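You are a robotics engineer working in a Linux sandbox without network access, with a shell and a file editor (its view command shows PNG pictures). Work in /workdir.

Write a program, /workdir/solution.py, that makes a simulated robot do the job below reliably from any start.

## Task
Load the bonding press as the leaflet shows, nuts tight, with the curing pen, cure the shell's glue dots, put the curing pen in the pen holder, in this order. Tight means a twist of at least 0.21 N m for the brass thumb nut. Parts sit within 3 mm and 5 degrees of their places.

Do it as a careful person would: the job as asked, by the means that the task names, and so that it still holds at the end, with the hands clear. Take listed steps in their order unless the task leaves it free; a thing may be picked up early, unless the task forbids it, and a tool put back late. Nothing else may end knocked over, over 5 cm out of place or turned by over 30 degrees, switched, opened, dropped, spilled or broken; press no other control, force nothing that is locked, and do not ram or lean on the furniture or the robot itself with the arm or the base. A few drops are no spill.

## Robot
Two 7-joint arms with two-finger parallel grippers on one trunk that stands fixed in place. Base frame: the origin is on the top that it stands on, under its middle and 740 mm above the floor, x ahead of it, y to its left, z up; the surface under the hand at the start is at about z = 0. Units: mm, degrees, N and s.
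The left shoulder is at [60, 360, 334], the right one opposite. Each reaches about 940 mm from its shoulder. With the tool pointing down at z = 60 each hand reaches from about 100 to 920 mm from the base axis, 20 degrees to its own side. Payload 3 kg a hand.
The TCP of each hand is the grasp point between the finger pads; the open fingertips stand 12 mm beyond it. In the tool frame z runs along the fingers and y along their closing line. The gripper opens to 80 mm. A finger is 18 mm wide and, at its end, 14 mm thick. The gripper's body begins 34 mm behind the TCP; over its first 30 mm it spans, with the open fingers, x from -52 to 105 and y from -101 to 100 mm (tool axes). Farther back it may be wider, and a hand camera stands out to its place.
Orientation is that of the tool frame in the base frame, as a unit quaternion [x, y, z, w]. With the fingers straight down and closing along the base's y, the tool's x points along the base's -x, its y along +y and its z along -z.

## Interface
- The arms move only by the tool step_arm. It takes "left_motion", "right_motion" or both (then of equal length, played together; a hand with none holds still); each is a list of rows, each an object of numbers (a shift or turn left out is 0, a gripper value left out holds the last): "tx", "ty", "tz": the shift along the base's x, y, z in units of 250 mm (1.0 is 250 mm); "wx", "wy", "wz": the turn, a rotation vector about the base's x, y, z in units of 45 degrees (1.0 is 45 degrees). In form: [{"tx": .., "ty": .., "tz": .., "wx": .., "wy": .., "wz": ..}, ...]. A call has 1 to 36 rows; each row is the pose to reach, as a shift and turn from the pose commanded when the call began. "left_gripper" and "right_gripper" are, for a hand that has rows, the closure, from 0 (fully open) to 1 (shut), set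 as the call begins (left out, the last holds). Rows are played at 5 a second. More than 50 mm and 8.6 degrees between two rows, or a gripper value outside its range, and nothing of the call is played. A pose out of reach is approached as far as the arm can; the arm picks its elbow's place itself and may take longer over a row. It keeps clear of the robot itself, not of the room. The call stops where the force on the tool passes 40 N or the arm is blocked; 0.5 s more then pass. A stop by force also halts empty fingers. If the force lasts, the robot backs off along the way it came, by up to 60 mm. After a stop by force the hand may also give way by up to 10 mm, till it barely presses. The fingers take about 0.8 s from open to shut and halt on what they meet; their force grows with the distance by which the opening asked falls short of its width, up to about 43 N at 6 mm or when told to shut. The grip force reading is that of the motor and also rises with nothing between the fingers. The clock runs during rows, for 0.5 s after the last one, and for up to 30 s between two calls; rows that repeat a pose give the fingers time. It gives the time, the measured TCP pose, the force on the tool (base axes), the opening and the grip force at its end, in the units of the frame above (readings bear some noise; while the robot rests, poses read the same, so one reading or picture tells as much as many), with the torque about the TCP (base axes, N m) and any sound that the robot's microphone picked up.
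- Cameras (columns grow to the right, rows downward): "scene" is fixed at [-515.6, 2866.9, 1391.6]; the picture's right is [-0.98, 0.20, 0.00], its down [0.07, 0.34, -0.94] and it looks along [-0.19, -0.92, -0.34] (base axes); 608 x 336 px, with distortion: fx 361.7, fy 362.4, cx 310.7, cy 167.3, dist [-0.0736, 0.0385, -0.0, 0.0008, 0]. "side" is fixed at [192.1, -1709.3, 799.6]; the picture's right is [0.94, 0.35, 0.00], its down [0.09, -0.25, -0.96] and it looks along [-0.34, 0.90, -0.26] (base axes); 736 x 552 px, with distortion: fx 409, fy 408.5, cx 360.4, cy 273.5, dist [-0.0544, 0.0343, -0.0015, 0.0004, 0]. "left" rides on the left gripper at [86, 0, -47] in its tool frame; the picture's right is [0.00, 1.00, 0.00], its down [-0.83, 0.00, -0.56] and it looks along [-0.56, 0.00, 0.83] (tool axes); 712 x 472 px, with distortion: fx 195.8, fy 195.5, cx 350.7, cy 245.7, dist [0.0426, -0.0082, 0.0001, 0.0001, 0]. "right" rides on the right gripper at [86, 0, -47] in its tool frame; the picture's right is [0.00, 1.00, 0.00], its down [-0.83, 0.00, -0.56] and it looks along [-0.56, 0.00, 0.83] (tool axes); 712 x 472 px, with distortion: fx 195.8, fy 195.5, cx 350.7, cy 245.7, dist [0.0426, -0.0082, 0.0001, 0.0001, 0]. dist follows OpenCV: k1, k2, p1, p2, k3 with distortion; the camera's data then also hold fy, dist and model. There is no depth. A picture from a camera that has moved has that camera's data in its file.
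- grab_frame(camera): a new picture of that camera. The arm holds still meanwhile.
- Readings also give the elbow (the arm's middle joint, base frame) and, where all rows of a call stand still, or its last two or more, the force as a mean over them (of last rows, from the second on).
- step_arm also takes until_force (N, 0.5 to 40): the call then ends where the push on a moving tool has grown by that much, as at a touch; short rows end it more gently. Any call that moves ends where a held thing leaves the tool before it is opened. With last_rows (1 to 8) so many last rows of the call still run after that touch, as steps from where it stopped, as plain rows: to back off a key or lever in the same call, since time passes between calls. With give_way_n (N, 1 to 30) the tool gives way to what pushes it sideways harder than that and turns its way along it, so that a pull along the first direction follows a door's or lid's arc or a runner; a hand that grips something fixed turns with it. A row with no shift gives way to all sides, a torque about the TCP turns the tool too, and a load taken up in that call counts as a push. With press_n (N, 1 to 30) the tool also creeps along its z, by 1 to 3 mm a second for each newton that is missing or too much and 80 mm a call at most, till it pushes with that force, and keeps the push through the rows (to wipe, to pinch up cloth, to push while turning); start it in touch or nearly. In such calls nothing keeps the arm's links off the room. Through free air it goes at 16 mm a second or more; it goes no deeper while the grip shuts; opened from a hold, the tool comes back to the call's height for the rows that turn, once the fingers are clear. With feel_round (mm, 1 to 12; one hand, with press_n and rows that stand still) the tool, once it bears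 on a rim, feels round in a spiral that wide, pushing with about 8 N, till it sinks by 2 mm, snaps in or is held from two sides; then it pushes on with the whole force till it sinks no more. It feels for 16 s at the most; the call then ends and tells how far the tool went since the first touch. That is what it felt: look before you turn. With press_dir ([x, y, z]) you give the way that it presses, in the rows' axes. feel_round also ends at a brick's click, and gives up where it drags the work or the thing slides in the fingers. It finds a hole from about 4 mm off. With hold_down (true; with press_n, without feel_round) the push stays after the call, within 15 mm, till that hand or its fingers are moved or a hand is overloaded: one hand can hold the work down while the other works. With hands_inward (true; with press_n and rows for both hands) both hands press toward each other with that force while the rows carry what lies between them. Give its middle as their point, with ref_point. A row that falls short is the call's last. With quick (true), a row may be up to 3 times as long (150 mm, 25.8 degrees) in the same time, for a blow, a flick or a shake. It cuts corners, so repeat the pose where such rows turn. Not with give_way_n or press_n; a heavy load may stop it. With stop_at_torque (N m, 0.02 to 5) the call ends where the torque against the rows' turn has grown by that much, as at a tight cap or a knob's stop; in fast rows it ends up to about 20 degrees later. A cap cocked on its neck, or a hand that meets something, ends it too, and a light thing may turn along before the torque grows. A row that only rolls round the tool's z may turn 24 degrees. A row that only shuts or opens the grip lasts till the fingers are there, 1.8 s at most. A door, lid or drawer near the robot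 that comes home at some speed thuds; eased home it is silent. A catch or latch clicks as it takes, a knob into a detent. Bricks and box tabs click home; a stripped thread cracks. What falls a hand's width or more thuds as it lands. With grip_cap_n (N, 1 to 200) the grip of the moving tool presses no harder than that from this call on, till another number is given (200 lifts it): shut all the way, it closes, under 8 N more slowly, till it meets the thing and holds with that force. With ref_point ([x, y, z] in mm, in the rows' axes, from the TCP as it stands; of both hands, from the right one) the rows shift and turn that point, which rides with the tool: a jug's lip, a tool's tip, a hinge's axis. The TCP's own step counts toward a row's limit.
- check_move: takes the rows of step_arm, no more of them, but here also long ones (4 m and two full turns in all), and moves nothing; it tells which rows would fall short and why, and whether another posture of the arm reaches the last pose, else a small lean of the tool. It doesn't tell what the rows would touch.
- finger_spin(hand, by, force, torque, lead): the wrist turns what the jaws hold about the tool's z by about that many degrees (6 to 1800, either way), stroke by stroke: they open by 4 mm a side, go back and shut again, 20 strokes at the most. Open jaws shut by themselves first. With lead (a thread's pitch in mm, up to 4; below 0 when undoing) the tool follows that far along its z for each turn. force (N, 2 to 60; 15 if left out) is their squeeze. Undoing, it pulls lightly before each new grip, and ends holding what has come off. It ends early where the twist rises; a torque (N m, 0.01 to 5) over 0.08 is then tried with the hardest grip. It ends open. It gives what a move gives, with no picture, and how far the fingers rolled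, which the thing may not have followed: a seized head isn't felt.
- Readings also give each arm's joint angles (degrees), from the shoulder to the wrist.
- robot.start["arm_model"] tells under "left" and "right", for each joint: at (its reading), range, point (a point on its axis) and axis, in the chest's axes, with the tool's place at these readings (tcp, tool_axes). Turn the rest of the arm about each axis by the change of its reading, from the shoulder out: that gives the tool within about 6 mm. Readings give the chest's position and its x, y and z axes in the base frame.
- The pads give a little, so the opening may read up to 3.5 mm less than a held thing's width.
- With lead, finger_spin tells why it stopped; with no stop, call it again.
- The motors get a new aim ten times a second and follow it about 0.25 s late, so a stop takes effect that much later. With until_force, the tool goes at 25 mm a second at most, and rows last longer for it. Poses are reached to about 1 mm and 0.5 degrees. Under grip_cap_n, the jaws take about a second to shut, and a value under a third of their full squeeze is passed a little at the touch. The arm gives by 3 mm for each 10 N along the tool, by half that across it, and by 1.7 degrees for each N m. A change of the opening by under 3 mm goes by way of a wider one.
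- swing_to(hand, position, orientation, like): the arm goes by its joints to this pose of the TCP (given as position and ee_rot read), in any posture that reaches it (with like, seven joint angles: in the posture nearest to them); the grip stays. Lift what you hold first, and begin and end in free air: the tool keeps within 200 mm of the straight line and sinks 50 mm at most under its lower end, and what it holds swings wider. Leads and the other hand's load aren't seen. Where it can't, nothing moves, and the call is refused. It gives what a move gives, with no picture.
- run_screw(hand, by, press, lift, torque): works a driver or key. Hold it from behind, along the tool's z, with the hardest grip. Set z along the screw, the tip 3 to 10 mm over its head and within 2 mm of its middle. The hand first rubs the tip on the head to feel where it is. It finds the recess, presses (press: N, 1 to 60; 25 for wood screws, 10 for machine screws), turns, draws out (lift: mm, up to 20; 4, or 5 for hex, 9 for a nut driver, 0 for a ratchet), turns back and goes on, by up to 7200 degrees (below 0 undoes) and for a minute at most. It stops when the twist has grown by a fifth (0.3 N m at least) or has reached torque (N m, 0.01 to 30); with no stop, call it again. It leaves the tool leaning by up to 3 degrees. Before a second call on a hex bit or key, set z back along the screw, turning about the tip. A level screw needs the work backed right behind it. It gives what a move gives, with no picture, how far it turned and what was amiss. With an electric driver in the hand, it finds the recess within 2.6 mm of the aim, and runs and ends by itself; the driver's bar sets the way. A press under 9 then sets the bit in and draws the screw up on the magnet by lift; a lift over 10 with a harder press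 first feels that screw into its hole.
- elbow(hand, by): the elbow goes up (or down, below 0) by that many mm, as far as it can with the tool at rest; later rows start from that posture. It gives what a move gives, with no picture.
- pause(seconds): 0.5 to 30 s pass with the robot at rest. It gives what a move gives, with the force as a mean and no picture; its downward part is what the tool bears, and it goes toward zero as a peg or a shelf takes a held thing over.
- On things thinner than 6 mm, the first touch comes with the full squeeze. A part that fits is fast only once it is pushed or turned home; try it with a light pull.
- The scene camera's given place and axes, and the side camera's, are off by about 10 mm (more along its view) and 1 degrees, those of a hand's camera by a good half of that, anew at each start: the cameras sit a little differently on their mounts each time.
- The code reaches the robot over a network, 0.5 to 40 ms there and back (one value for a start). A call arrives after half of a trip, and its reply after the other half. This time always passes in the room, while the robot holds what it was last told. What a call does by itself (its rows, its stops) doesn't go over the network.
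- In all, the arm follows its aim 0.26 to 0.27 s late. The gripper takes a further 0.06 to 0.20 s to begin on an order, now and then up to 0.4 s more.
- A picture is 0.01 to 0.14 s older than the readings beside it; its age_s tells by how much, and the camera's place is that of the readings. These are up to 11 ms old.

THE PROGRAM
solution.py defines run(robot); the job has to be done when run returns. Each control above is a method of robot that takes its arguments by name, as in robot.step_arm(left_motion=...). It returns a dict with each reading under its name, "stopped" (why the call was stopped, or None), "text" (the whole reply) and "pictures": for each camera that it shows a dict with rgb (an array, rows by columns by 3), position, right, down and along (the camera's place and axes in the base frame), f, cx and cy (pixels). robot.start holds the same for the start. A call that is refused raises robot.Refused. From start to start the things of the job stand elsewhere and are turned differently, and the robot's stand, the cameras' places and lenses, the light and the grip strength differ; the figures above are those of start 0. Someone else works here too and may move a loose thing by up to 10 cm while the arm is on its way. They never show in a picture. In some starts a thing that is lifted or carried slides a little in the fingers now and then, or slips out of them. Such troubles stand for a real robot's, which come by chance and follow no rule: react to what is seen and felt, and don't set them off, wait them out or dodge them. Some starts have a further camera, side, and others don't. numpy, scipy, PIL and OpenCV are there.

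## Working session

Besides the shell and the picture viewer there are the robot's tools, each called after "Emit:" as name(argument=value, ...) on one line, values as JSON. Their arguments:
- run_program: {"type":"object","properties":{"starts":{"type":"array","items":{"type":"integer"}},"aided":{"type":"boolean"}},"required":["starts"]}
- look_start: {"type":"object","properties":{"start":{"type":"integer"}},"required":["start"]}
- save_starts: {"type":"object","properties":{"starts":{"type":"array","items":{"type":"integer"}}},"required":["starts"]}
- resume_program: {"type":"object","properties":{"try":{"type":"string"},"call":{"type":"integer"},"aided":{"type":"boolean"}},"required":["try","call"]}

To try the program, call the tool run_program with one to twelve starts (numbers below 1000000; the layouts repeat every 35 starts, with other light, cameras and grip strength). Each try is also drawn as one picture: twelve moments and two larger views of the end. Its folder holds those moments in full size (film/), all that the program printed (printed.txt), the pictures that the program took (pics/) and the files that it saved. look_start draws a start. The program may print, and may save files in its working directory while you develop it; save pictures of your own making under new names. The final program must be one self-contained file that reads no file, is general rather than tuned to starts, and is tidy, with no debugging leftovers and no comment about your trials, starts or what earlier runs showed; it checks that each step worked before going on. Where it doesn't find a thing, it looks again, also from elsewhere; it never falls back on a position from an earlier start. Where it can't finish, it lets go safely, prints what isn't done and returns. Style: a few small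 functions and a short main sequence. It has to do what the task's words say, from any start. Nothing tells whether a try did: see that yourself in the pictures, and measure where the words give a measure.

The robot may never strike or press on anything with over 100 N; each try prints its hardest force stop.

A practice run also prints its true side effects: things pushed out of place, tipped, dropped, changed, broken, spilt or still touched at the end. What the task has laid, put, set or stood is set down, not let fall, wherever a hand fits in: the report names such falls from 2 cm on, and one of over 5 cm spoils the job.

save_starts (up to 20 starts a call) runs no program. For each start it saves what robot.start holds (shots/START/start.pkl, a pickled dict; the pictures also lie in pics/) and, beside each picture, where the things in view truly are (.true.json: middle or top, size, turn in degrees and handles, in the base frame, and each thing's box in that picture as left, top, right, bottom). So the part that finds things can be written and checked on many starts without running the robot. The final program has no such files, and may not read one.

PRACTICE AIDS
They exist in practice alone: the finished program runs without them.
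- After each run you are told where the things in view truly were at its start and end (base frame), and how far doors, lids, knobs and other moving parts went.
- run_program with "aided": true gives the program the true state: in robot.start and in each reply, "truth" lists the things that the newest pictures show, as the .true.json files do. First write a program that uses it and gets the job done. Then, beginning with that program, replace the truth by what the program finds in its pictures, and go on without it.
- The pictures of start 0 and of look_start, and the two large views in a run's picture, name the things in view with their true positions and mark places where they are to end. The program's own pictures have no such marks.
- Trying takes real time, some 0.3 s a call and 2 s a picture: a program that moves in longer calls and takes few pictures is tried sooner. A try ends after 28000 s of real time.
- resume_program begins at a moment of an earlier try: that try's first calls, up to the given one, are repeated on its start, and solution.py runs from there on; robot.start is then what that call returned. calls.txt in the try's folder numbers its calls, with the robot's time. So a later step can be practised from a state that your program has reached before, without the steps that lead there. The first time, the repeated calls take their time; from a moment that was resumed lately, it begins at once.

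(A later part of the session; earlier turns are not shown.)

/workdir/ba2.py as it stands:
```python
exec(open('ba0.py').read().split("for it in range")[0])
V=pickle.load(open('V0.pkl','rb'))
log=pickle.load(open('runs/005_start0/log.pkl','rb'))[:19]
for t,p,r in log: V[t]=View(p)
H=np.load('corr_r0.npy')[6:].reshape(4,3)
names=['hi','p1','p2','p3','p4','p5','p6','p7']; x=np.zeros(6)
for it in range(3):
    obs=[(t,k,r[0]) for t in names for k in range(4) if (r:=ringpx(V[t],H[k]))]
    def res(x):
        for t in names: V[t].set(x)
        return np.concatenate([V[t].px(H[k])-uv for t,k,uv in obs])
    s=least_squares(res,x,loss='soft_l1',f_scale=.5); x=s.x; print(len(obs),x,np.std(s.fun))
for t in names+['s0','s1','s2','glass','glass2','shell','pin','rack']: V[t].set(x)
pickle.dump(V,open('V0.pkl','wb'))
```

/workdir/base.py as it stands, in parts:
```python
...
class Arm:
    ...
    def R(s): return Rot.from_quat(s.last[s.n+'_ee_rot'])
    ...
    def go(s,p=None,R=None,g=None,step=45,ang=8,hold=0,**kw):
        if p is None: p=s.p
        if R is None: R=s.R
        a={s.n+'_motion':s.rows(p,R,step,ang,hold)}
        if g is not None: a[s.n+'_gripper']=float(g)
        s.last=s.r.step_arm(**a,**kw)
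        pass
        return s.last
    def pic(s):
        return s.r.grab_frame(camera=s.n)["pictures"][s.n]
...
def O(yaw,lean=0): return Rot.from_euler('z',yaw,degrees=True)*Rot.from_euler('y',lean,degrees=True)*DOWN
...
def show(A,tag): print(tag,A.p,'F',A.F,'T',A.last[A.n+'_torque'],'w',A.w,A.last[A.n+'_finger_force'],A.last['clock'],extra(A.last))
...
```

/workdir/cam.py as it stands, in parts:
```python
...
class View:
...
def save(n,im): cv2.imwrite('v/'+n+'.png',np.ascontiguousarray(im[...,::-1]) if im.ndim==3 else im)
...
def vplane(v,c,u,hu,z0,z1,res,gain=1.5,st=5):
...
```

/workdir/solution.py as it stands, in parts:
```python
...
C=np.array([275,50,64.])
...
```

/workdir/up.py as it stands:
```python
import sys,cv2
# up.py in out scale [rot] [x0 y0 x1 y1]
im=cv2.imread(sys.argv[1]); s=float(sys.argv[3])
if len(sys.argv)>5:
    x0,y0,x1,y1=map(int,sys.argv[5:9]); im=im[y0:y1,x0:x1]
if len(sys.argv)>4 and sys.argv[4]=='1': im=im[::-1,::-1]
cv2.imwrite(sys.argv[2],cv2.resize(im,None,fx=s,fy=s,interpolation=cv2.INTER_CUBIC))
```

```bash
cd /workdir; cat ba0.py; cat tab.py; python tab.py; cat solution.py; ls shots/0 shots/0/pics; cat shots/0/pics/*right*.true.json | head -80
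```

```text
from cam import *
from scipy.optimize import least_squares
from scipy.ndimage import map_coordinates, gaussian_filter
log=pickle.load(open('runs/006_start0/log.pkl','rb'))
V={t:View(p) for t,p,r in log}
def tri(obs):
    A=np.zeros((3,3));b=np.zeros(3)
    for t,uv in obs:
        d=V[t].ray(uv); d/=np.linalg.norm(d); M=np.eye(3)-np.outer(d,d); A+=M; b+=M@V[t].t
    return np.linalg.solve(A,b)
H=V['a1'].at([(208,76),(355,77),(253,213),(353,213)],60.);print(H)
names=[f'a{i}' for i in range(10)]
def ringpx(v,c,r0=6.3):
    g=gaussian_filter(v.rgb.astype(float).mean(2),.5); a=np.linspace(0,2*np.pi,36,endpoint=False); u=np.stack([np.cos(a),np.sin(a),0*a],1)
    uv=v.px(c)
    if not(15<uv[0]<697 and 22<uv[1]<290) or (c-v.t)@v.R[:,2]<20: return None
    o=v.ortho(c,c[2],16,16,.25).astype(np.float32).mean(2)
    yy,xx=np.mgrid[-32:33,-32:33]*.25; rr=np.hypot(xx,yy); T=((rr>4.5)&(rr<6.5)).astype(np.float32)
    m=cv2.matchTemplate(o,T,cv2.TM_CCOEFF_NORMED); i,j=np.unravel_index(m.argmax(),m.shape)
    if m.max()<.5: return None
    c=c+[(i-32)*.25,(j-32)*.25,0]
    rs=np.arange(2,9,.05)
    for _ in range(3):
        uv=v.px(c+u[:,None]*rs[None,:,None]); pr=map_coordinates(g,[uv[...,1],uv[...,0]],order=3); d=np.gradient(pr,axis=1)
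        ro=rs[d.argmin(1)]; ri=rs[d.argmax(1)]; rm=(ro+ri)/2
        c=c+2*(u*rm[:,None]).mean(0)
    return v.px(c),np.median(ri),np.median(ro),m.max()
for it in range(2):
  obs=[]
  for t in names:
      for k in range(4):
          r=ringpx(V[t],H[k])
          if r: obs.append((t,k,r[0])); #print(t,k,r)
  print(len(obs),r)
  def res(x):
      for t in names: V[t].set(x[:6])
      return np.concatenate([V[t].px(x[6:18].reshape(4,3)[k])-uv for t,k,uv in obs])
  s=least_squares(res,np.r_[np.zeros(6),H.ravel()],loss='soft_l1',f_scale=.5)
  print(s.x[:6],s.x[6:].reshape(4,3),np.std(s.fun)); print(np.sqrt(np.diag(np.linalg.inv(s.jac.T@s.jac)))*np.std(s.fun))
  e=s.fun.reshape(-1,2)
  #([e[i] for i,o in enumerate(obs) if o[0]==t]).ravel())
  H=s.x[6:].reshape(4,3); print([ringpx(V['a1'],h)[1:] for h in H])
np.save('corr_r0.npy',s.x)
import json,glob,pickle,sys
for s in range(35):
    try: st=pickle.load(open(f'shots/{s}/start.pkl','rb'))
    except: continue
    T={}
    for f in glob.glob(f'shots/{s}/pics/*.true.json'):
        for t in json.load(open(f))['things']:
            c=t.get('centre',t.get('top'))
            T[(t['name'],tuple(c))]=t
    out=[]
    for (n,c),t in sorted(T.items()):
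        if n=='pen holder': continue
        out.append(f"{n.split()[-1][:4]}({c[0]:.0f},{c[1]:.0f}"+(f",{t['yaw']:.0f}" if n.split()[-1] not in('pin','nut','pen') else '')+")"+('T' if t.get('tilt',0)>3 else ''))
    print(s,len(st['pictures']),' '.join(out))
sz={}
for f in glob.glob('shots/*/pics/*left.true.json'):
    for t in json.load(open(f))['things']:
        sz.setdefault(t['name'],set()).add((tuple(t['size']),tuple(t.get('foot_top_z',[]))))
for k,v in sz.items(): print(k,v)
0 4 plat(358,-160,-83) nut(385,15) nut(442,-109) glas(496,326,-93) pen(390,-320) disp(414,86,92) shel(578,338,129) leaf(637,29,-96) pin(316,431) pin(364,172) pin(388,208)
1 4 plat(137,-143,-69) nut(408,-184) nut(471,-1) glas(440,351,-81) pen(390,-320) disp(419,154,2) shel(254,514,31) leaf(642,55,-83) pin(354,215) pin(407,36)
2 4 plat(458,-380,-86) nut(334,-330) nut(475,-183) glas(443,226,-94) pen(390,-420) disp(372,306,90) shel(419,109,-164) leaf(619,-6,-87) pin(346,423) pin(448,-94) pin(458,-27)
3 4 plat(285,-285,137) nut(431,-501) nut(493,-7) glas(353,138,-105) pen(390,-420) disp(362,342,123) shel(178,271,68) leaf(648,-25,-90) pin(485,72) pin(516,-96)
4 4 plat(189,-153,-112) nut(313,-73) nut(378,-218) glas(360,335,-75) pen(290,-320) disp(8,241,-119) shel(294,218,-136) leaf(536,36,-96) pin(314,59) pin(354,55)
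5 4 plat(168,-137,-11) nut(209,-299) nut(492,-345) glas(455,330,-90) pen(390,-320) disp(537,350,-67) shel(365,337,68) leaf(635,72,-98) pin(326,157) pin(370,189) pin(431,37) pin(475,56)
6 4 plat(244,-239,-95) nut(431,-155) glas(442,353,-87)T pen(390,-320) shel(450,463,108) leaf(632,48,-99) pin(395,245) pin(408,-49) pin(461,93) pin(591,305)
7 4 plat(264,-362,-87) nut(377,-259) nut(407,-204) glas(443,270,-86)T pen(390,-420) disp(584,237,82) shel(344,146,67) leaf(624,-31,-93) pin(213,102) pin(341,-52) pin(342,337) pin(365,60)
8 4 plat(187,-167,107) nut(449,-26) nut(461,-184) glas(419,377,-89)T pen(390,-270) disp(194,469,56) shel(449,106,86) leaf(610,97,-90) pin(121,238) pin(387,130) pin(394,213) pin(514,457)
9 4 plat(175,-180,74) nut(276,-106) nut(395,-216) glas(434,307,-92)T pen(390,-320) disp(356,309,80) shel(408,-127,4) leaf(628,59,-96) pin(365,133) pin(434,431) pin(452,219) pin(566,393)
10 4 plat(198,-228,-75) nut(375,-146) nut(436,-74) glas(385,325,-73) pen(390,-320) disp(343,223,27) shel(226,200,-4) leaf(611,70,-87) pin(317,-97) pin(424,123) pin(478,37) pin(532,324)
11 4 plat(182,-371,-76) nut(260,-231) glas(436,228,-72)T pen(340,-370) disp(342,344,-108) shel(392,-188,154) leaf(603,-2,-90) pin(351,243) pin(356,107)
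12 4 plat(191,-136,124) nut(141,19) nut(349,-42) glas(341,414,-79) pen(340,-220) disp(405,556,116) shel(336,268,-63) leaf(547,129,-90) pin(257,491) pin(264,535) pin(359,63) pin(478,369)
13 4 plat(242,-290,-10) nut(444,-184) glas(352,220,-78) pen(390,-420) disp(543,305,-76) shel(446,8,96) leaf(637,-23,-88)
14 4 plat(293,-261,151) nut(460,-312) nut(490,-164) glas(362,260,-105) pen(390,-420) disp(444,17,61) shel(375,345,-2) leaf(643,-80,-92) pin(417,117) pin(460,133)
15 4 plat(307,-260,146) nut(454,-285) nut(486,-207) glas(422,203,-91)T pen(390,-420) disp(182,228,-41) shel(428,-12,-1) leaf(634,-41,-92) pin(393,116) pin(408,350) pin(461,62)
16 4 plat(379,-317,98) nut(312,-607) nut(466,-110) glas(480,118,-102)T pen(390,-520) disp(113,178,-119) shel(140,-87,6) leaf(657,-186,-92) pin(171,-4) pin(495,-227)
17 4 plat(410,-246,-71) nut(462,5) nut(473,-388) glas(356,133,-82) pen(390,-420) disp(178,106,-39) shel(354,315,-31) leaf(642,-35,-96) pin(385,-60) pin(541,298)
18 4 plat(317,-220,-158) nut(372,-79) glas(461,265,-72)T pen(390,-320) disp(219,186,31) shel(376,227,-60) leaf(624,73,-92) pin(374,-29) pin(442,27) pin(525,379)
19 4 plat(252,-413,-92) nut(271,-284) nut(406,-323) glas(386,183,-112)T pen(340,-470) shel(348,-130,102) leaf(559,-137,-91) pin(188,-303) pin(552,130)
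20 4 plat(206,-206,-164) nut(385,-140) glas(429,294,-84) pen(340,-370) disp(357,408,151) shel(508,311,10) leaf(575,-31,-96)
21 4 plat(414,-39,92) nut(84,-168) nut(233,-252) glas(325,421,-100) pen(340,-270) disp(169,241,-23) shel(328,18,98) leaf(564,120,-90) pin(383,148) pin(397,101) pin(513,445)
22 4 plat(211,-358,134) nut(370,-349) nut(494,-364) glas(420,166,-86)T pen(390,-520) disp(88,-54,126) shel(419,-13,157) leaf(650,-189,-92) pin(371,-296) pin(580,169)
23 4 plat(211,-450,15) nut(367,-347) nut(394,-262) glas(392,172,-70) pen(390,-520) disp(289,318,86) shel(438,-82,3) leaf(625,-124,-94)
24 4 plat(215,-540,42) nut(373,-124) nut(427,-217) glas(470,141,-90) pen(390,-520) disp(356,143,-27) shel(426,-26,-119) leaf(631,-148,-84) pin(250,6) pin(415,272) pin(429,219)
25 4 plat(216,-214,-13) nut(366,-117) nut(470,-20) glas(471,425,-90) pen(390,-220) disp(374,517,113) shel(452,103,-99) leaf(625,179,-93) pin(219,461) pin(371,336)
26 4 plat(279,-236,177) glas(455,280,-90) pen(390,-370) disp(110,55,-140) shel(576,313,90) leaf(635,-28,-83) pin(381,260) pin(490,0)
27 4 plat(223,-464,6) nut(454,-299) glas(410,173,-67) pen(390,-420) disp(464,-105,-2) shel(399,400,61) leaf(642,-55,-93) pin(435,46) pin(443,-171) pin(502,-12)
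28 4 plat(399,-83,115) nut(291,-105) nut(475,120) glas(382,379,-86) pen(390,-270) disp(90,97,114) shel(372,543,159) leaf(646,85,-89) pin(425,71) pin(465,501) pin(510,310)
29 4 plat(214,-415,37) nut(363,-638) nut(427,-387) glas(461,106,-101) pen(390,-520) disp(335,319,-179) shel(116,124,-169) leaf(659,-190,-92) pin(160,-16) pin(400,-63) pin(528,4)
30 4 plat(231,-371,121) nut(227,-615) nut(376,-321) glas(552,115,-96) pen(390,-520) disp(467,-20,42) shel(186,242,-54) leaf(645,-174,-91) pin(470,40) pin(489,-308)
31 4 plat(238,-160,127) nut(397,177) nut(411,38) glas(417,306,-70) pen(390,-270) disp(325,394,6) shel(371,489,-73) leaf(653,73,-87) pin(446,114) pin(493,124) pin(520,-54) pin(620,323)
32 4 plat(249,-527,64) nut(403,-480) nut(412,-337) glas(524,35,-95) pen(390,-620) disp(430,-240,-27) shel(93,132,-142) leaf(621,-279,-85) pin(211,-161) pin(376,51) pin(484,122)
33 4 plat(228,9,172) nut(388,-6) nut(402,165) glas(455,530,-90) pen(390,-120) disp(462,626,179) shel(410,343,-136) leaf(631,310,-80) pin(306,577) pin(344,437) pin(440,444)
34 4 plat(195,-251,-69) nut(284,-116) nut(296,-170) glas(432,338,-95)T pen(390,-320) disp(432,75,96) shel(399,474,18) leaf(650,87,-88) pin(323,338) pin(396,-134) pin(433,195)
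locating pin {((14.0, 14.0, 31.0), (0.0, 31.0))}
grey cover shell {((104.0, 58.0, 13.0), (0.0, 13.0))}
green display {((64.0, 26.0, 9.0), (0.0, 9.0))}
cover glass {((104.0, 58.0, 4.0), (0.0, 29.0)), ((104.0, 58.0, 4.0), (0.0, 22.0)), ((104.0, 58.0, 4.0), (3.0, 27.0)), ((104.0, 58.0, 4.0), (0.0, 31.0)), ((104.0, 58.0, 4.0), (0.0, 23.0)), ((104.0, 58.0, 4.0), (14.0, 18.0)), ((104.0, 58.0, 4.0), (0.0, 4.0)), ((104.0, 58.0, 4.0), (0.0, 21.0)), ((104.0, 58.0, 4.0), (13.0, 19.0)), ((104.0, 58.0, 4.0), (0.0, 28.0)), ((104.0, 58.0, 4.0), (0.0, 32.0)), ((104.0, 58.0, 4.0), (13.0, 18.0)), ((104.0, 58.0, 4.0), (0.0, 25.0)), ((104.0, 58.0, 4.0), (0.0, 7.0))}
black pressure plate {((188.0, 60.0, 45.0), (0.0, 45.0))}
brass thumb nut {((28.0, 28.0, 14.0), (0.0, 14.0))}
curing pen {((18.0, 18.0, 122.0), (6.0, 128.0))}
pen holder {((22.0, 22.0), ())}
leaflet {((420.0, 193.0, 265.0), (0.0, 265.0))}
import numpy as np, cv2, pickle
from scipy.spatial.transform import Rotation as Rot
DOWN = Rot.from_quat([0,1,0,0])
class Arm:
    def __init__(s, robot, name):
        s.r=robot; s.n=name; s.last=robot.start
    @property
    def p(s): return np.array(s.last[s.n+'_position'],float)
    @property
    def R(s): return Rot.from_quat(s.last[s.n+'_ee_rot'])
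    @property
    def F(s): return np.array(s.last[s.n+'_wrist_force'],float)
    @property
    def w(s): return s.last[s.n+'_grip_width']
    def rows(s,p,R,step=45,ang=8,hold=0):
        d=np.array(p,float)-s.p; w=(R*s.R.inv()).as_rotvec(degrees=True)
        n=max(1,int(np.ceil(max(np.linalg.norm(d)/step,np.linalg.norm(w)/ang))))
        n=min(n,36-hold)
        return [dict(zip(['tx','ty','tz','wx','wy','wz'],map(float,[*(d*min(k,n)/n/250),*(w*min(k,n)/n/45)]))) for k in range(1,n+1+hold)]
    def go(s,p=None,R=None,g=None,step=45,ang=8,hold=0,**kw):
        if p is None: p=s.p
        if R is None: R=s.R
        a={s.n+'_motion':s.rows(p,R,step,ang,hold)}
        if g is not None: a[s.n+'_gripper']=float(g)
        s.last=s.r.step_arm(**a,**kw)
        pass
        return s.last
    def pic(s):
        return s.r.grab_frame(camera=s.n)["pictures"][s.n]
np.set_printoptions(precision=2,suppress=True,linewidth=150)
def O(yaw,lean=0): return Rot.from_euler('z',yaw,degrees=True)*Rot.from_euler('y',lean,degrees=True)*DOWN
def extra(r): return [l[:110] for l in r['text'].split('\n') if not l.startswith(('left_','right_','chest','clock','stops so far')) and 'joints allow' not in l]
def show(A,tag): print(tag,A.p,'F',A.F,'T',A.last[A.n+'_torque'],'w',A.w,A.last[A.n+'_finger_force'],A.last['clock'],extra(A.last))
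def tr(r,name): return [(t.get('centre'),t['yaw'],t.get('tilt'),t.get('foot_top_z')) for t in r['truth'] if t['name'].endswith(name)]
def look(A,name):
    r=A.r.grab_frame(camera=A.n); print('   truth',tr(r,name)); return r
def down(A,p,R,h=(25,8,0),**kw):
    for d in h: A.go(np.array(p,float)+[0,0,d],R,step=15,hold=1,**kw)
def press(A,n,rows=5,**kw):
    A.last=A.r.step_arm(**{A.n+'_motion':[{}]*rows},press_n=n,**kw)
def grip(A,w,**kw):
    A.last=A.r.step_arm(**{A.n+'_motion':[{}]*(2 if w else 5),A.n+'_gripper':1-w/80},**kw)
C=np.array([275,50,64.])
def run(robot):
    A=Arm(robot,'right'); name='nut'; log=[]
    def spin(by,**kw):
        A.last=robot.finger_spin(hand='right',by=by,lead=1.25,**kw); show(A,'spin'); r=look(A,'nut'); print(tr(r,'plate'))
    spin(400); z1=A.p[2]
    A.go(A.p+[0,0,80],O(0)); c=(385,15); R=O(180); A.go([385,15,200],O(90)); A.go([c[0],c[1],190],R,g=.4); down(A,[c[0],c[1],16],R); show(A,'at'); grip(A,0); zt=A.p[2]; A.go([c[0],c[1],190],R)
    R=O(90); t=np.array([C[0],C[1]+78,111+zt]); A.go([t[0],t[1],190],R); down(A,t+[0,0,3],R); show(A,'above'); look(A,name)
    A.go(t-[0,0,8],R,step=2,until_force=4); show(A,'touch'); look(A,name)
    spin(1800); spin(900,torque=.3); z2=A.p[2]
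    for y,z in ((-78,z1),(78,z2)):
        A.go(A.p+[0,0,60],R); A.go([C[0],C[1]+y,180],R); down(A,[C[0],C[1]+y,z],R); spin(360,torque=.3)
    A.go(A.p+[0,0,100],R,g=0)
    def views(tag):
        for k,p in enumerate(([C[0]+80,C[1],200],[C[0]+99,C[1]+45,150])):
            A.go(p,O(0),hold=2); log.append((tag+str(k),A.pic()))
    views('before')
    R=O(0); A.go([390,-320,220],R,g=.5); down(A,[390,-320,118],R); grip(A,0); show(A,'pen'); A.go([390,-320,260],R,step=20); look(A,'pen'); log.append(('pen',A.pic()))
    A.go([C[0],C[1]-45,260],R)
    for k,(a,b) in enumerate(((-19,-45),(19,-45),(19,45),(-19,45))):
        t=np.array([C[0]+a,C[1]+b,109+112]); A.go(t+[0,0,30],R); down(A,t,R,h=(0,0)); show(A,'cure'); look(A,'pen'); log.append(('cure%d'%k,A.pic())); A.last=robot.pause(seconds=3.5);  A.go(t+[0,0,30],R)
    A.go([390,-320,260],R); down(A,[390,-320,190],R); log.append(('pen2',A.pic())); A.go([390,-320,112],R,step=4,until_force=4); show(A,'back'); grip(A,40); A.go([390,-320,220],R); look(A,'pen')
    views('after')
    pickle.dump(log,open('log.pkl','wb'))
shots/0:
pics
start.pkl

shots/0/pics:
000_left.json
000_left.png
000_left.true.json
000_right.json
000_right.png
000_right.true.json
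000_scene.json
000_scene.png
000_scene.true.json
000_side.json
000_side.png
000_side.true.json
{"time_s": 0.0, "things": [{"name": "locating pin", "centre": [364.0, 172.0, 16.0], "size": [14.0, 14.0, 31.0], "yaw": -74.0, "tilt": 0, "foot_top_z": [0.0, 31.0], "box": [628, 25, 661, 44]}, {"name": "locating pin", "centre": [388.0, 208.0, 16.0], "size": [14.0, 14.0, 31.0], "yaw": 126.0, "tilt": 0, "foot_top_z": [0.0, 31.0], "box": [640, 51, 672, 67]}, {"name": "locating pin", "centre": [316.0, 431.0, 16.0], "size": [14.0, 14.0, 31.0], "yaw": 7.0, "tilt": 0, "foot_top_z": [0.0, 31.0]}, {"name": "grey cover shell", "centre": [578.0, 338.0, 7.0], "size": [104.0, 58.0, 13.0], "yaw": 129.0, "tilt": 0, "foot_top_z": [0.0, 13.0], "box": [597, 158, 674, 212]}, {"name": "green display", "centre": [414.0, 86.0, 5.0], "size": [64.0, 26.0, 9.0], "yaw": 92.0, "tilt": 0, "foot_top_z": [0.0, 9.0], "box": [524, 71, 580, 96]}, {"name": "cover glass", "centre": [496.0, 326.0, 16.0], "size": [104.0, 58.0, 4.0], "yaw": -93.0, "tilt": 1, "foot_top_z": [13.0, 18.0], "box": [627, 122, 716, 162]}, {"name": "black pressure plate", "centre": [358.0, -160.0, 23.0], "size": [188.0, 60.0, 45.0], "yaw": -83.0, "tilt": 0, "foot_top_z": [0.0, 45.0], "box": [326, -9, 476, 73]}, {"name": "brass thumb nut", "centre": [442.0, -109.0, 7.0], "size": [28.0, 28.0, 14.0], "yaw": 150.0, "tilt": 0, "foot_top_z": [0.0, 14.0], "box": [412, 98, 431, 120]}, {"name": "brass thumb nut", "centre": [385.0, 15.0, 7.0], "size": [28.0, 28.0, 14.0], "yaw": -2.0, "tilt": 0, "foot_top_z": [0.0, 14.0], "box": [503, 44, 529, 72]}, {"name": "curing pen", "centre": [390.0, -320.0, 67.0], "size": [18.0, 18.0, 122.0], "yaw": -90.0, "tilt": 0, "foot_top_z": [6.0, 128.0], "box": [247, 32, 289, 73]}, {"name": "pen holder", "top": [390.0, -320.0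, 6.0], "size": [22.0, 22.0], "yaw": -90.0}, {"name": "leaflet", "centre": [637.0, 29.0, 133.0], "size": [420.0, 193.0, 265.0], "yaw": -96.0, "tilt": 0, "foot_top_z": [0.0, 265.0], "box": [365, 156, 697, 354]}]}
```

View /workdir/start0/pics/000_right.png

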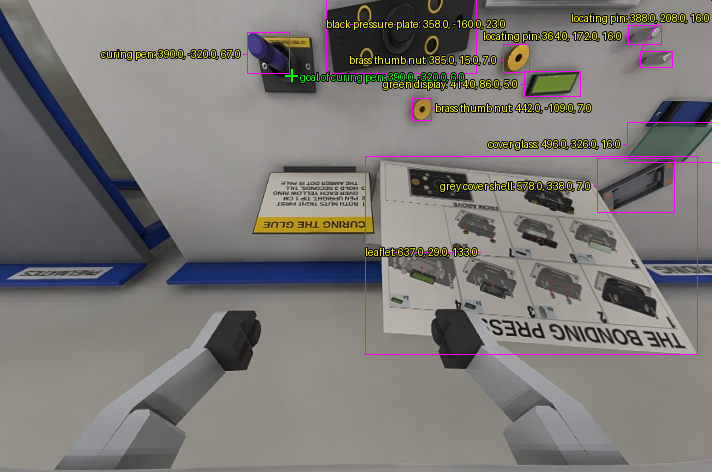

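View /workdir/start0/pics/000_left.png

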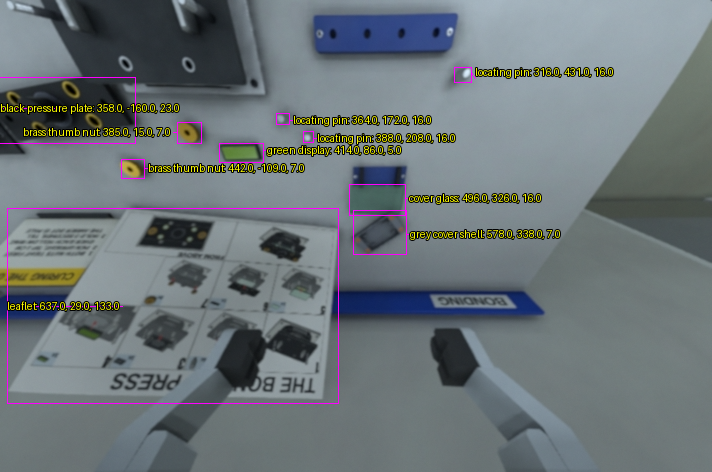

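```bash
cd /workdir; cat base.py > solution.py; cat >> solution.py <<'E'
def run(robot):
    L=Arm(robot,'left'); R=Arm(robot,'right'); log=[]
    print(robot.start['arm_model'])
    R.go([400,-230,330],O(90,0))
    R.go([400,-130,330],O(90,-50),hold=2)
    for yaw in (0,-90,-180):
        for g in (0,.5,1):
            L.go([400,130,300],O(yaw+1e-3 if yaw>-170 else -179),g=g,hold=5); log.append((yaw,g,R.pic(),L.p,L.R.as_quat(),L.w))
    L.go([400,200,350],O(-90),g=0)
    R.go([400,-230,330],O(90,0)); L.go([350,650,400],O(45))
    for p,y,l in (([260,150,300],90,-15),([200,100,200],60,-40)):
        R.go(p,O(y,l),hold=2); show(R,'base'); log.append((y,l,R.pic(),L.p,L.R.as_quat(),L.w))
    pickle.dump(log,open('log.pkl','wb'))
E
```

```text
(no output)
```

Emit:
run_program(starts=[0])

```text
start 0: the program ran to its end; ended at 41 s after 27 calls; force stops 0; side effects: none; picture: runs/015_start0/film.png
truly, at the start (base frame, mm): locating pin middle [364.0, 172.0, 16.0], turned -74.0 degrees; locating pin middle [388.0, 208.0, 16.0], turned 126.0 degrees; locating pin middle [316.0, 431.0, 16.0], turned 7.0 degrees; grey cover shell middle [578.0, 338.0, 7.0], turned 129.0 degrees; green display middle [414.0, 86.0, 5.0], turned 92.0 degrees; cover glass middle [496.0, 326.0, 16.0], turned -93.0 degrees; black pressure plate middle [358.0, -160.0, 23.0], turned -83.0 degrees; brass thumb nut middle [442.0, -109.0, 7.0], turned 150.0 degrees; brass thumb nut middle [385.0, 15.0, 7.0], turned -2.0 degrees; curing pen middle [390.0, -320.0, 67.0], turned -90.0 degrees; pen holder top [390.0, -320.0, 6.0], turned -90.0 degrees; leaflet middle [637.0, 29.0, 133.0], turned -96.0 degrees
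truly, at the end (base frame, mm): locating pin middle [364.0, 172.0, 16.0], turned -74.0 degrees; locating pin middle [388.0, 208.0, 16.0], turned 126.0 degrees; locating pin middle [145.0, 115.0, 16.0], turned -1.0 degrees; locating pin middle [316.0, 431.0, 16.0], turned 7.0 degrees; grey cover shell middle [578.0, 338.0, 7.0], turned 129.0 degrees; green display middle [414.0, 86.0, 5.0], turned 92.0 degrees; cover glass middle [496.0, 326.0, 16.0], turned -93.0 degrees; black pressure plate middle [358.0, -160.0, 23.0], turned -83.0 degrees; brass thumb nut middle [442.0, -109.0, 7.0], turned 150.0 degrees; brass thumb nut middle [385.0, 15.0, 7.0], turned -2.0 degrees; curing pen middle [390.0, -320.0, 67.0], turned -90.0 degrees; pen holder top [390.0, -320.0, 6.0], turned -90.0 degrees; leaflet middle [637.0, 29.0, 133.0], turned -96.0 degrees
{'left': {'at': [8.03, -28.41, 4.3, 145.59, 2.3, 62.77, 10.76], 'range': [[-164.0, 164.0], [-99.0, 99.0], [-164.0, 164.0], [6.0, 174.0], [-164.0, 164.0], [-33.0, 179.0], [-209.0, 119.0]], 'point': [[60.0, 360.0, 0.0], [60.0, 360.0, 0.0], [-88.9, 381.0, 278.0], [-18.1, 364.8, 317.1], [353.8, 290.7, 214.7], [353.8, 290.7, 214.7], [440.3, 274.3, 107.7]], 'axis': [[0.0, 0.0, -1.0], [0.1397, 0.9902, 0.0], [0.4711, -0.0664, -0.8796], [0.2046, 0.9782, 0.0357], [-0.8736, 0.166, 0.4575], [0.1867, 0.9824, 0.0], [0.0, 0.0, 1.0]], 'slides': [False, False, False, False, False, False, False], 'tcp': [440.3, 274.3, 7.7], 'tool_axes': [[-1.0, 0.0, 0.0], [0.0, 1.0, 0.0], [0.0, 0.0, -1.0]]}, 'right': {'at': [10.16, -13.55, 5.42, 129.09, 1.41, 64.41, 14.83], 'range': [[-164.0, 164.0], [-99.0, 99.0], [-164.0, 164.0], [6.0, 174.0], [-164.0, 164.0], [-33.0, 179.0], [-209.0, 119.0]], 'point': [[60.0, -360.0, 0.0], [60.0, -360.0, 0.0], [-12.9, -373.1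, 307.2], [64.3, -351.3, 326.5], [433.0, -251.6, 235.0], [433.0, -251.6, 235.0], [518.1, -229.1, 128.0]], 'axis': [[0.0, 0.0, 1.0], [-0.1764, 0.9843, 0.0], [-0.2307, -0.0413, 0.9721], [-0.266, 0.9637, -0.0221], [0.8719, 0.2308, -0.4319], [-0.2558, 0.9667, 0.0], [0.0, 0.0, -1.0]], 'slides': [False, False, False, False, False, False, False], 'tcp': [518.1, -229.1, 28.0], 'tool_axes': [[-1.0, 0.0001, 0.0], [0.0001, 1.0, 0.0], [0.0, 0.0, -1.0]]}}
base [256.3 150.7 300.2] F [-0.2 -0.7 -1.1] T [-0.02, 0.02, 0.0] w 79.9 0.1 38.6 []
base [202.3  99.8 200. ] F [-0.3 -0.9  0. ] T [0.01, 0.01, -0.02] w 79.9 0.1 41.1 []
```

```bash
cd /workdir; cat > /tmp/a.py <<'E'
import sys; sys.path.insert(0,'/workdir')
from cam import *
log=pickle.load(open('runs/015_start0/log.pkl','rb'))
corr=np.load('corr_r0.npy')[:6]
ims=[]
for yaw,g,p,P,q,w in log[:9]:
    v=View(p,corr)
    u=(1,0)
    im=vplane(v,P,u,130,P[2]-20,P[2]+240,.7,gain=1.2,st=20).copy()
    cv2.putText(im,f'{yaw} {w}',(2,14),0,.5,(255,0,0),1)
    ims.append(im)
save('a',np.vstack([np.hstack(ims[i:i+3]) for i in (0,3,6)]))
save('b',np.hstack([log[9][2]['rgb'],log[10][2]['rgb']]))
print([ (l[3],l[2]['position']) for l in log[:1]])
E
python /tmp/a.py
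```

```text
[(array([399.8, 131.8, 300.6]), array([ 401. , -221.9,  294.6]))]
```

View /workdir/v/a.png

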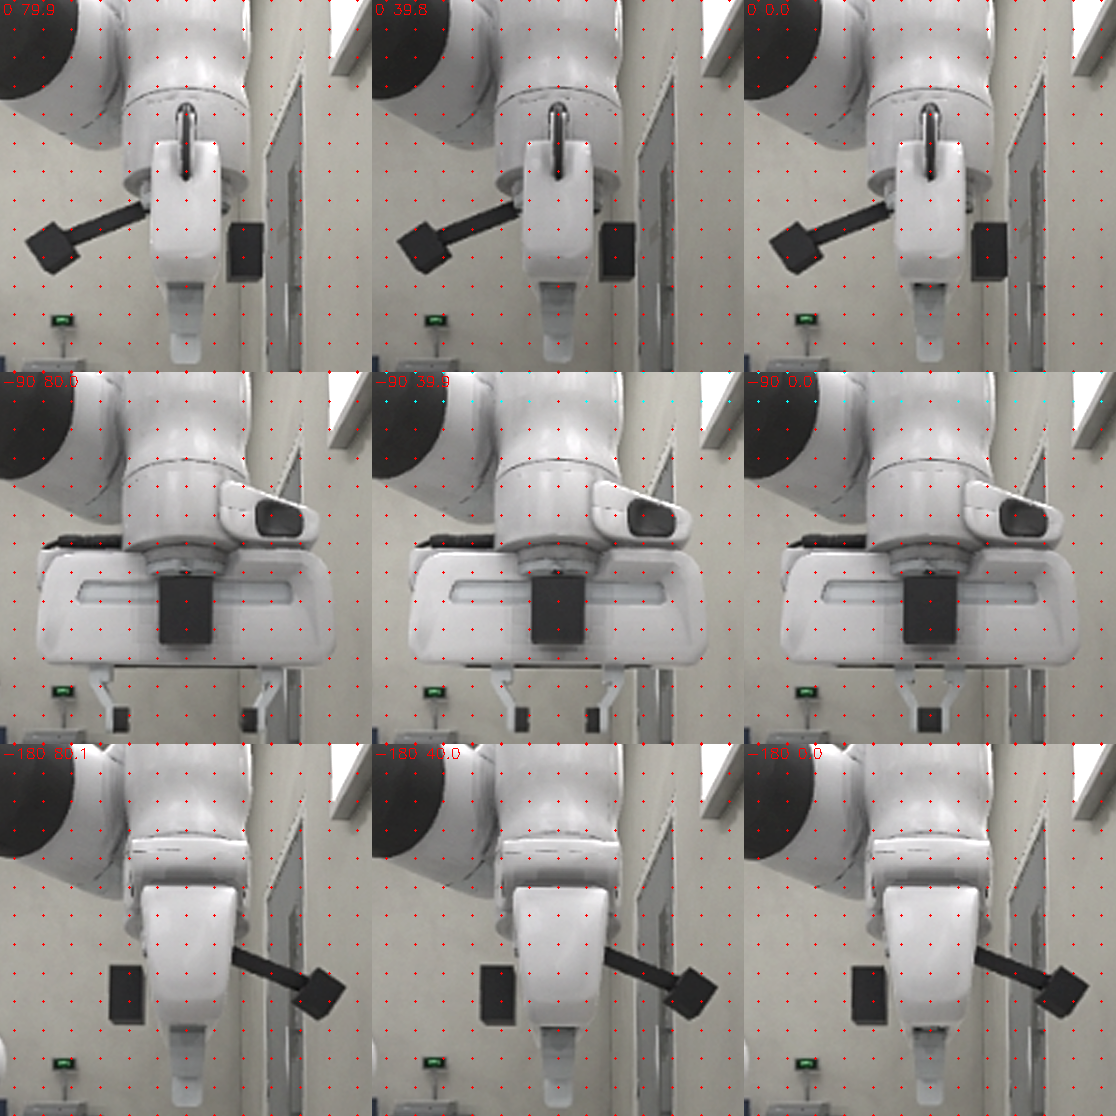

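View /workdir/v/b.png

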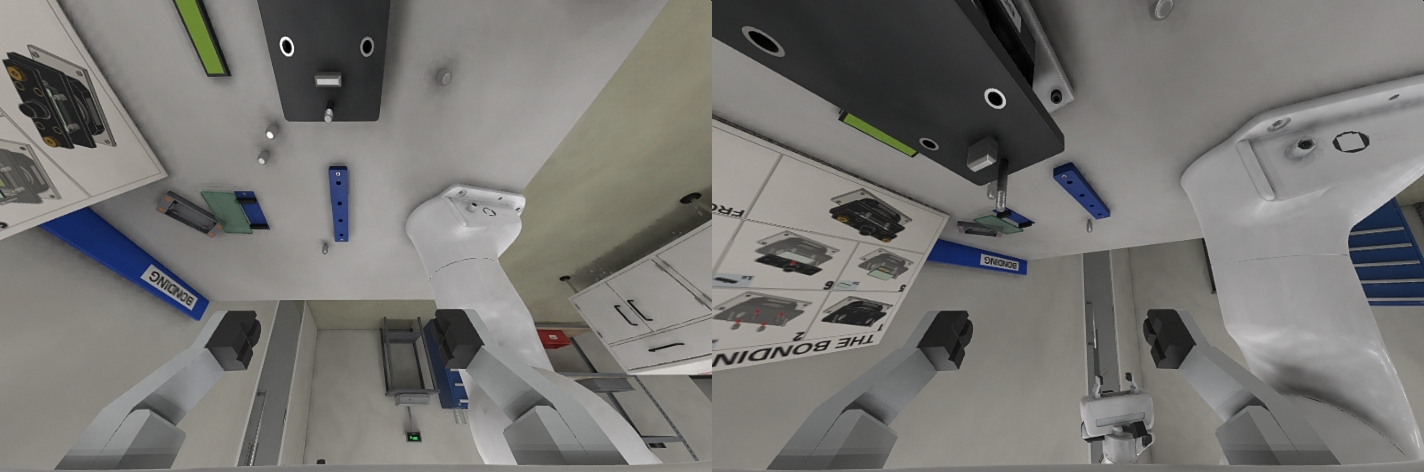

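```bash
cd /workdir; df -h . | tail -1; ls runs/015_start0 runs/015_start0/pics | head -40; cat runs/015_start0/pics/*3_right.json | head -30; cat start0/pics/000_right.json; python - <<'E'
import pickle
for s in (0,1,5,13):
    st=pickle.load(open(f'shots/{s}/start.pkl','rb'))
    print(st['left_position'],st['right_position'],st['left_ee_rot'],st['chest position'],st['arm_model']['left']['point'][0],[k for k in st['pictures']['left']])
print(st.keys())
E
```

```text
/dev/vda        252G  1.8G   80G   3% /
runs/015_start0:
calls.txt
film
film.png
log.pkl
pics
printed.txt
solution.py

runs/015_start0/pics:
000_left.json
000_left.png
000_right.json
000_right.png
000_scene.json
000_scene.png
000_side.json
000_side.png
005_right.json
005_right.png
007_right.json
007_right.png
010_right.json
010_right.png
012_right.json
012_right.png
015_right.json
015_right.png
017_right.json
017_right.png
020_right.json
020_right.png
022_right.json
022_right.png
024_right.json
024_right.png
031_right.json
031_right.png
034_right.json
034_right.png
{"position": [431.6, -229.3, 408.9], "right": [0.0002, 1.0, -0.0006], "down": [0.8279, 0.0001, 0.5609], "along": [0.5609, -0.0006, -0.8279], "f": 195.8, "cx": 350.7, "cy": 245.7, "fy": 195.5, "dist": [0.0426, -0.0082, 0.0001, 0.0001, 0], "model": "radial", "age_s": 0.095}[440.4, 274.2, 341.6] [518.0, -229.0, 362.1] [0.0, 1.0, 0.0, 0.0] [0.2, -0.2, 334.1] [60.0, 360.0, 0.0] ['position', 'right', 'down', 'along', 'f', 'cx', 'cy', 'fy', 'dist', 'model', 'age_s', 'rgb']
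[562.3, 330.1, 370.0] [533.0, -88.7, 298.1] [0.0, 1.0, 0.0, 0.0] [-0.0, 0.1, 334.0] [60.0, 360.0, 0.0] ['position', 'right', 'down', 'along', 'f', 'cx', 'cy', 'fy', 'dist', 'model', 'age_s', 'rgb']
[489.6, 218.2, 318.9] [569.8, -230.8, 304.3] [0.0, 1.0, 0.0, 0.0] [0.1, -0.0, 333.8] [60.0, 360.0, 0.0] ['position', 'right', 'down', 'along', 'f', 'cx', 'cy', 'fy', 'dist', 'model', 'age_s', 'rgb']
[539.6, 149.5, 300.9] [486.2, -346.3, 320.8] [0.0, 1.0, 0.0, 0.0] [-0.0, -0.1, 333.8] [60.0, 360.0, 0.0] ['position', 'right', 'down', 'along', 'f', 'cx', 'cy', 'fy', 'dist', 'model', 'age_s', 'rgb']
dict_keys(['stopped', 'text', 'clock', 'left_position', 'left_ee_rot', 'left_wrist_force', 'left_torque', 'left_grip_width', 'left_finger_force', 'left_joint angles', 'left_elbow', 'right_position', 'right_ee_rot', 'right_wrist_force', 'right_torque', 'right_grip_width', 'right_finger_force', 'right_joint angles', 'right_elbow', 'chest position', 'chest axes', 'pictures', 'arm_model'])cat: 'runs/015_start0/pics/*3_right.json': No such file or directory
```

```bash
cd /workdir; mkdir -p src old; mv ba0.py ba1.py ba2.py up.py old/; cat > src/p1_core.py <<'E'
"""Loads the bonding press, tightens its nuts, cures the glue dots and puts the curing pen back.

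Lengths are in mm and angles in degrees, in the base frame unless a name says otherwise.
"""
from collections import namedtuple
from dataclasses import dataclass, field, replace
from itertools import combinations, product

import cv2
import numpy as np
from scipy.ndimage import map_coordinates
from scipy.optimize import least_squares, minimize
from scipy.spatial.transform import Rotation as Rot

UP = np.array([0., 0., 1.])
HIGH = 315.  # a fingertip height that clears everything on the bench


class Trouble(Exception):
    """A step that did not work."""


# ---------------------------------------------------------------- geometry

def wrap(angle, period=360.):
    return (angle + period / 2) % period - period / 2


def turn(yaw):
    return Rot.from_euler('z', yaw, degrees=True)


def heading(yaw):
    return np.array([np.cos(np.radians(yaw)), np.sin(np.radians(yaw)), 0.])


def bearing(vector):
    return np.degrees(np.arctan2(vector[1], vector[0]))


def gap(a, b):
    """Distance between two points, seen from above."""
    return float(np.hypot(a[0] - b[0], a[1] - b[1]))


def at_height(p, z):
    return np.array([p[0], p[1], z], float)


class Pose(namedtuple('Pose', 'p yaw lean')):
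    """A hand's pose with level jaws. At yaw 0 its camera is on the robot's side; lean raises the camera."""

    @property
    def rot(self):
        return Rot.from_euler('yz', [180 + self.lean, self.yaw], degrees=True)

    def shifted(self, by):
        return self._replace(p=self.p + by)

    def at_height(self, z):
        return self._replace(p=at_height(self.p, z))


# ---------------------------------------------------------------- the hands

class Hand:
    """One arm with its gripper and camera."""

    def __init__(self, robot, name):
        self.robot, self.name = robot, name
        self.side = 1 if name == 'left' else -1
        self.base = at_height(robot.start['arm_model'][name]['point'][0], robot.start['chest position'][2])
        self.mount = np.zeros(6)  # how the camera sits off its given place, in its own axes
        self.white = None  # the bench's colour in this camera
        self.read(robot.start)

    def read(self, reply):
        self.reply = reply
        self.p = np.array(reply[self.name + '_position'], float)
        self.rot = Rot.from_quat(reply[self.name + '_ee_rot'])
        self.width = reply[self.name + '_grip_width']
        self.stopped = reply['stopped']
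        yaw = bearing(self.rot.apply([0, 1, 0])) - 90
        finger = self.rot.apply(UP)
        self.pose = Pose(self.p, yaw, np.degrees(np.arctan2(-finger @ heading(yaw), -finger[2])))

    def polar(self, pose):
        """Bearing, distance, height, wrist roll and lean of a pose, about this arm's own base."""
        azimuth = bearing(pose.p - self.base)
        return np.array([azimuth, gap(pose.p, self.base), pose.p[2],
                         wrap(pose.yaw - azimuth + 45 * self.side), pose.lean])

    def unpolar(self, azimuth, radius, z, roll, lean):
        return Pose(at_height(self.base + radius * heading(azimuth), z), azimuth + roll - 45 * self.side, lean)

    def slack(self, pose):
        """How far the arm stays from being folded up, stretched or out of wrist roll; below 0 it can't."""
        finger = pose.rot.apply(UP)
        wrist = pose.p - 207 * finger - self.base
        outward = at_height(wrist, 0) - (at_height(wrist, 0) @ finger) * finger
        span = np.linalg.norm(wrist - 88 * outward / np.linalg.norm(outward))
        return min(span - 228, 700 - span, np.hypot(*wrist[:2]) - 200, 2 * (150 - abs(self.polar(pose)[3])))

    def arc(self, start, end):
        """Poses along an arc about the arm's base, pushed outward where the arm would fold up."""
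        a, b = self.polar(start), self.polar(end)
        length = np.hypot(np.radians(b[0] - a[0]) * max(a[1], b[1]), np.linalg.norm((b - a)[1:3]))
        count = int(max(length / 40, np.hypot(abs(b[0] - a[0] + b[3] - a[3]), b[4] - a[4]) / 7.5)) + 1
        poses = []
        for k in range(1, count):
            step = a + (b - a) * k / count
            while step[1] < 400 and abs(step[3]) < 150 and self.slack(self.unpolar(*step)) < 0:
                step[1] += 5
            poses.append(self.unpolar(*step))
        return poses + [end]

    def rows(self, poses):
        keys = 'tx', 'ty', 'tz', 'wx', 'wy', 'wz'
        return [dict(zip(keys, map(float, [*(pose.p - self.p) / 250,
                                           *(pose.rot * self.rot.inv()).as_rotvec(degrees=True) / 45])))
                for pose in poses]

    def step(self, rows, opening=None, **options):
        if opening is not None:
            options[self.name + '_gripper'] = float(np.clip(1 - opening / 80, 0, 1))
        self.read(self.robot.step_arm(**{self.name + '_motion': rows}, **options))

    def follow(self, poses, speed=42, rest=0, opening=None, **options):
        """Moves through the poses, by at most `speed` mm a row; False where something stopped it."""
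        path, last = [], self.pose
        for pose in poses:
            yaw, lean = wrap(pose.yaw - last.yaw), pose.lean - last.lean
            count = int(max(np.linalg.norm(pose.p - last.p) / speed, np.hypot(yaw, lean) / 7.8)) + 1
            path += [Pose(last.p + (pose.p - last.p) * k, last.yaw + yaw * k, last.lean + lean * k)
                     for k in np.arange(1, count + 1) / count]
            last = pose
        path += [last] * rest
        while path:
            count = min(len(path), 36)
            while sum(abs(wrap(b.yaw - a.yaw)) for a, b in zip(path, path[1:count])) > 150:
                count -= 1
            self.step(self.rows(path[:count]), opening, **options)
            if self.stopped:
                return False
            path = path[count:]
            if path and np.linalg.norm(path[0].p - self.p) > 48:
                return self.follow(path, speed, 0, opening, **options)
        return True

    def error(self, pose):
        return max(np.linalg.norm(pose.p - self.p), 2 * np.degrees((pose.rot * self.rot.inv()).magnitude()))

    def settle(self, pose, within=.5):
        """Corrects the small error that a move leaves."""
        for _ in range(4):
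            if self.error(pose) < within or not self.follow([pose], speed=15, rest=1):
                break
        return self.error(pose) < within + 1.5

    def set_opening(self, opening, **options):
        self.step([{}] * (2 + int(abs(opening - self.width) / 25)), opening, **options)

    def look(self):
        return View(self.robot.grab_frame(camera=self.name)['pictures'][self.name], self)


class View:
    """A hand camera's picture, with the way between its pixels and the room."""

    def __init__(self, picture, hand):
        self.picture, self.hand = picture, hand
        self.rgb = picture['rgb'].astype(np.float32)
        self.given = np.array([picture['right'], picture['down'], picture['along']]).T
        self.tool, self.opening = hand.pose, hand.width
        self.maps = {}

    @property
    def eye(self):
        return np.asarray(self.picture['position']) + self.given @ self.hand.mount[:3]

    @property
    def axes(self):
        return self.given @ cv2.Rodrigues(np.radians(self.hand.mount[3:]))[0]

    def distort(self, x, y):
        k1, k2, p1, p2 = (self.picture.get('dist') or [0] * 4)[:4]
        r = x * x + y * y
        gain = 1 + (k1 + k2 * r) * r
        return x * gain + 2 * p1 * x * y + p2 * (r + 2 * x * x), y * gain + 2 * p2 * x * y + p1 * (r + 2 * y * y)

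    def pixels(self, points):
        c = (np.asarray(points, float) - self.eye) @ self.axes
        depth = np.maximum(c[..., 2], np.maximum(np.hypot(c[..., 0], c[..., 1]) / 2.4, 1e-6))
        x, y = self.distort(c[..., 0] / depth, c[..., 1] / depth)
        p = self.picture
        return np.stack([p['cx'] + p['f'] * x, p['cy'] + p.get('fy', p['f']) * y], -1)

    def rays(self, pixels):
        p, pixels = self.picture, np.asarray(pixels, float)
        x, y = u, v = (pixels[..., 0] - p['cx']) / p['f'], (pixels[..., 1] - p['cy']) / p.get('fy', p['f'])
        for _ in range(8):
            a, b = self.distort(x, y)
            x, y = x + u - a, y + v - b
        return np.stack([x, y, np.ones_like(x)], -1) @ self.axes.T

    def on_plane(self, pixels, z):
        rays = self.rays(pixels)
        return self.eye + rays * ((z - self.eye[2]) / np.minimum(rays[..., 2], -1e-3))[..., None]
E
cat > mk.py <<'E'
import sys,glob
# mk.py [harness]  -> lib.py (all parts) and solution.py (parts + harness)
text='\n\n'.join(open(f).read() for f in sorted(glob.glob('src/p*.py')))
open('lib.py','w').write(text)
for h in sys.argv[1:]: text+='\n\n'+open(h).read()
open('solution.py','w').write(text)
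E
cat > h_collect.py <<'E'
import pickle
np.set_printoptions(precision=1,suppress=True,linewidth=150)
SURVEY=[(-80,300,20),(-45,520,15),(-40,330,20),(-12,480,15),(0,330,20),(20,480,15),(45,330,20)]
def run(robot):
    hands=[Hand(robot,n) for n in ('left','right')]; log=[]; truth={}
    def pic(h,tag):
        r=robot.grab_frame(camera=h.name); p=r['pictures'][h.name]
        for t in r['truth']: truth[(t['name'],tuple(t.get('centre',t.get('top'))))]=t
        p=dict(p); p['rgb']=cv2.imencode('.png',p['rgb'])[1]
        log.append((tag,h.name,p,tuple(h.pose),h.width))
    def fly(h,pose,z):
        path=[h.pose.at_height(max(z,h.p[2]))]; path+=h.arc(path[0],pose.at_height(max(z,pose.p[2])))+[pose]
        ok=h.follow(path,rest=1)
        if not ok or h.error(pose)>6: print('!!',h.name,pose,h.pose,h.stopped,[l for l in h.reply['text'].split('\n') if 'reach' in l],h.reply[h.name+'_joint angles'])
    def park(h): fly(h,h.unpolar(60*h.side,420,380,45*h.side,0),HIGH)
    park(hands[1])
    for h in hands:
        for az,r,lean in SURVEY:
            fly(h,h.unpolar(az*h.side,r,HIGH,45*h.side,lean),HIGH); pic(h,'survey')
        park(h)
    holder=[np.array(k[1]) for k in truth if k[0]=='pen holder'][0]; C=at_height(holder+[-115,370,0],64)
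    things=[t for k,t in truth.items() if k[0] not in('pen holder','leaflet')]
    for h in hands:
        az=bearing(C-h.base)
        for dy,z,d in ((0,280,70),(-80,215,70),(0,160,75),(80,215,70)):
            for lean in (10,20,30,0,-10,40,-20):
                pose=Pose(C,az+dy,lean); pose=pose._replace(p=at_height(C+d*heading(az+dy),z))
                if h.slack(pose)>0 and h.slack(pose.at_height(max(z,215)))>0: break
            else: print('skip',h.name,dy,z); continue
            fly(h,pose,215); pic(h,'cal')
        for t in things:
            c=np.array(t['centre'],float)
            if (c[1]>C[1]*.3)!=(h.side>0): continue
            az=bearing(c-h.base)
            for dy,z in ((0,150 if 'pen' not in t['name'] else 200),)+(((50,150),) if 'glass' in t['name'] else ()):
                for lean in (10,20,30,40):
                    pose=Pose(at_height(c+(20 if c[0]<450 else 0)*heading(az),z),az+dy,lean)
                    if h.slack(pose)>0: break
                else: print('skip',t['name'],c); continue
                if c[0]>500: pose=pose._replace(yaw=dy*.5,lean=0,p=pose.p-[25,0,0])
                fly(h,pose,HIGH if max(c[0],h.p[0])>440 else 200); pic(h,t['name'])
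        fly(h,h.pose.at_height(HIGH),HIGH); park(h)
    pickle.dump((log,list(truth.values())),open('log.pkl','wb'))
E
python mk.py h_collect.py
```

```text
(no output)
```

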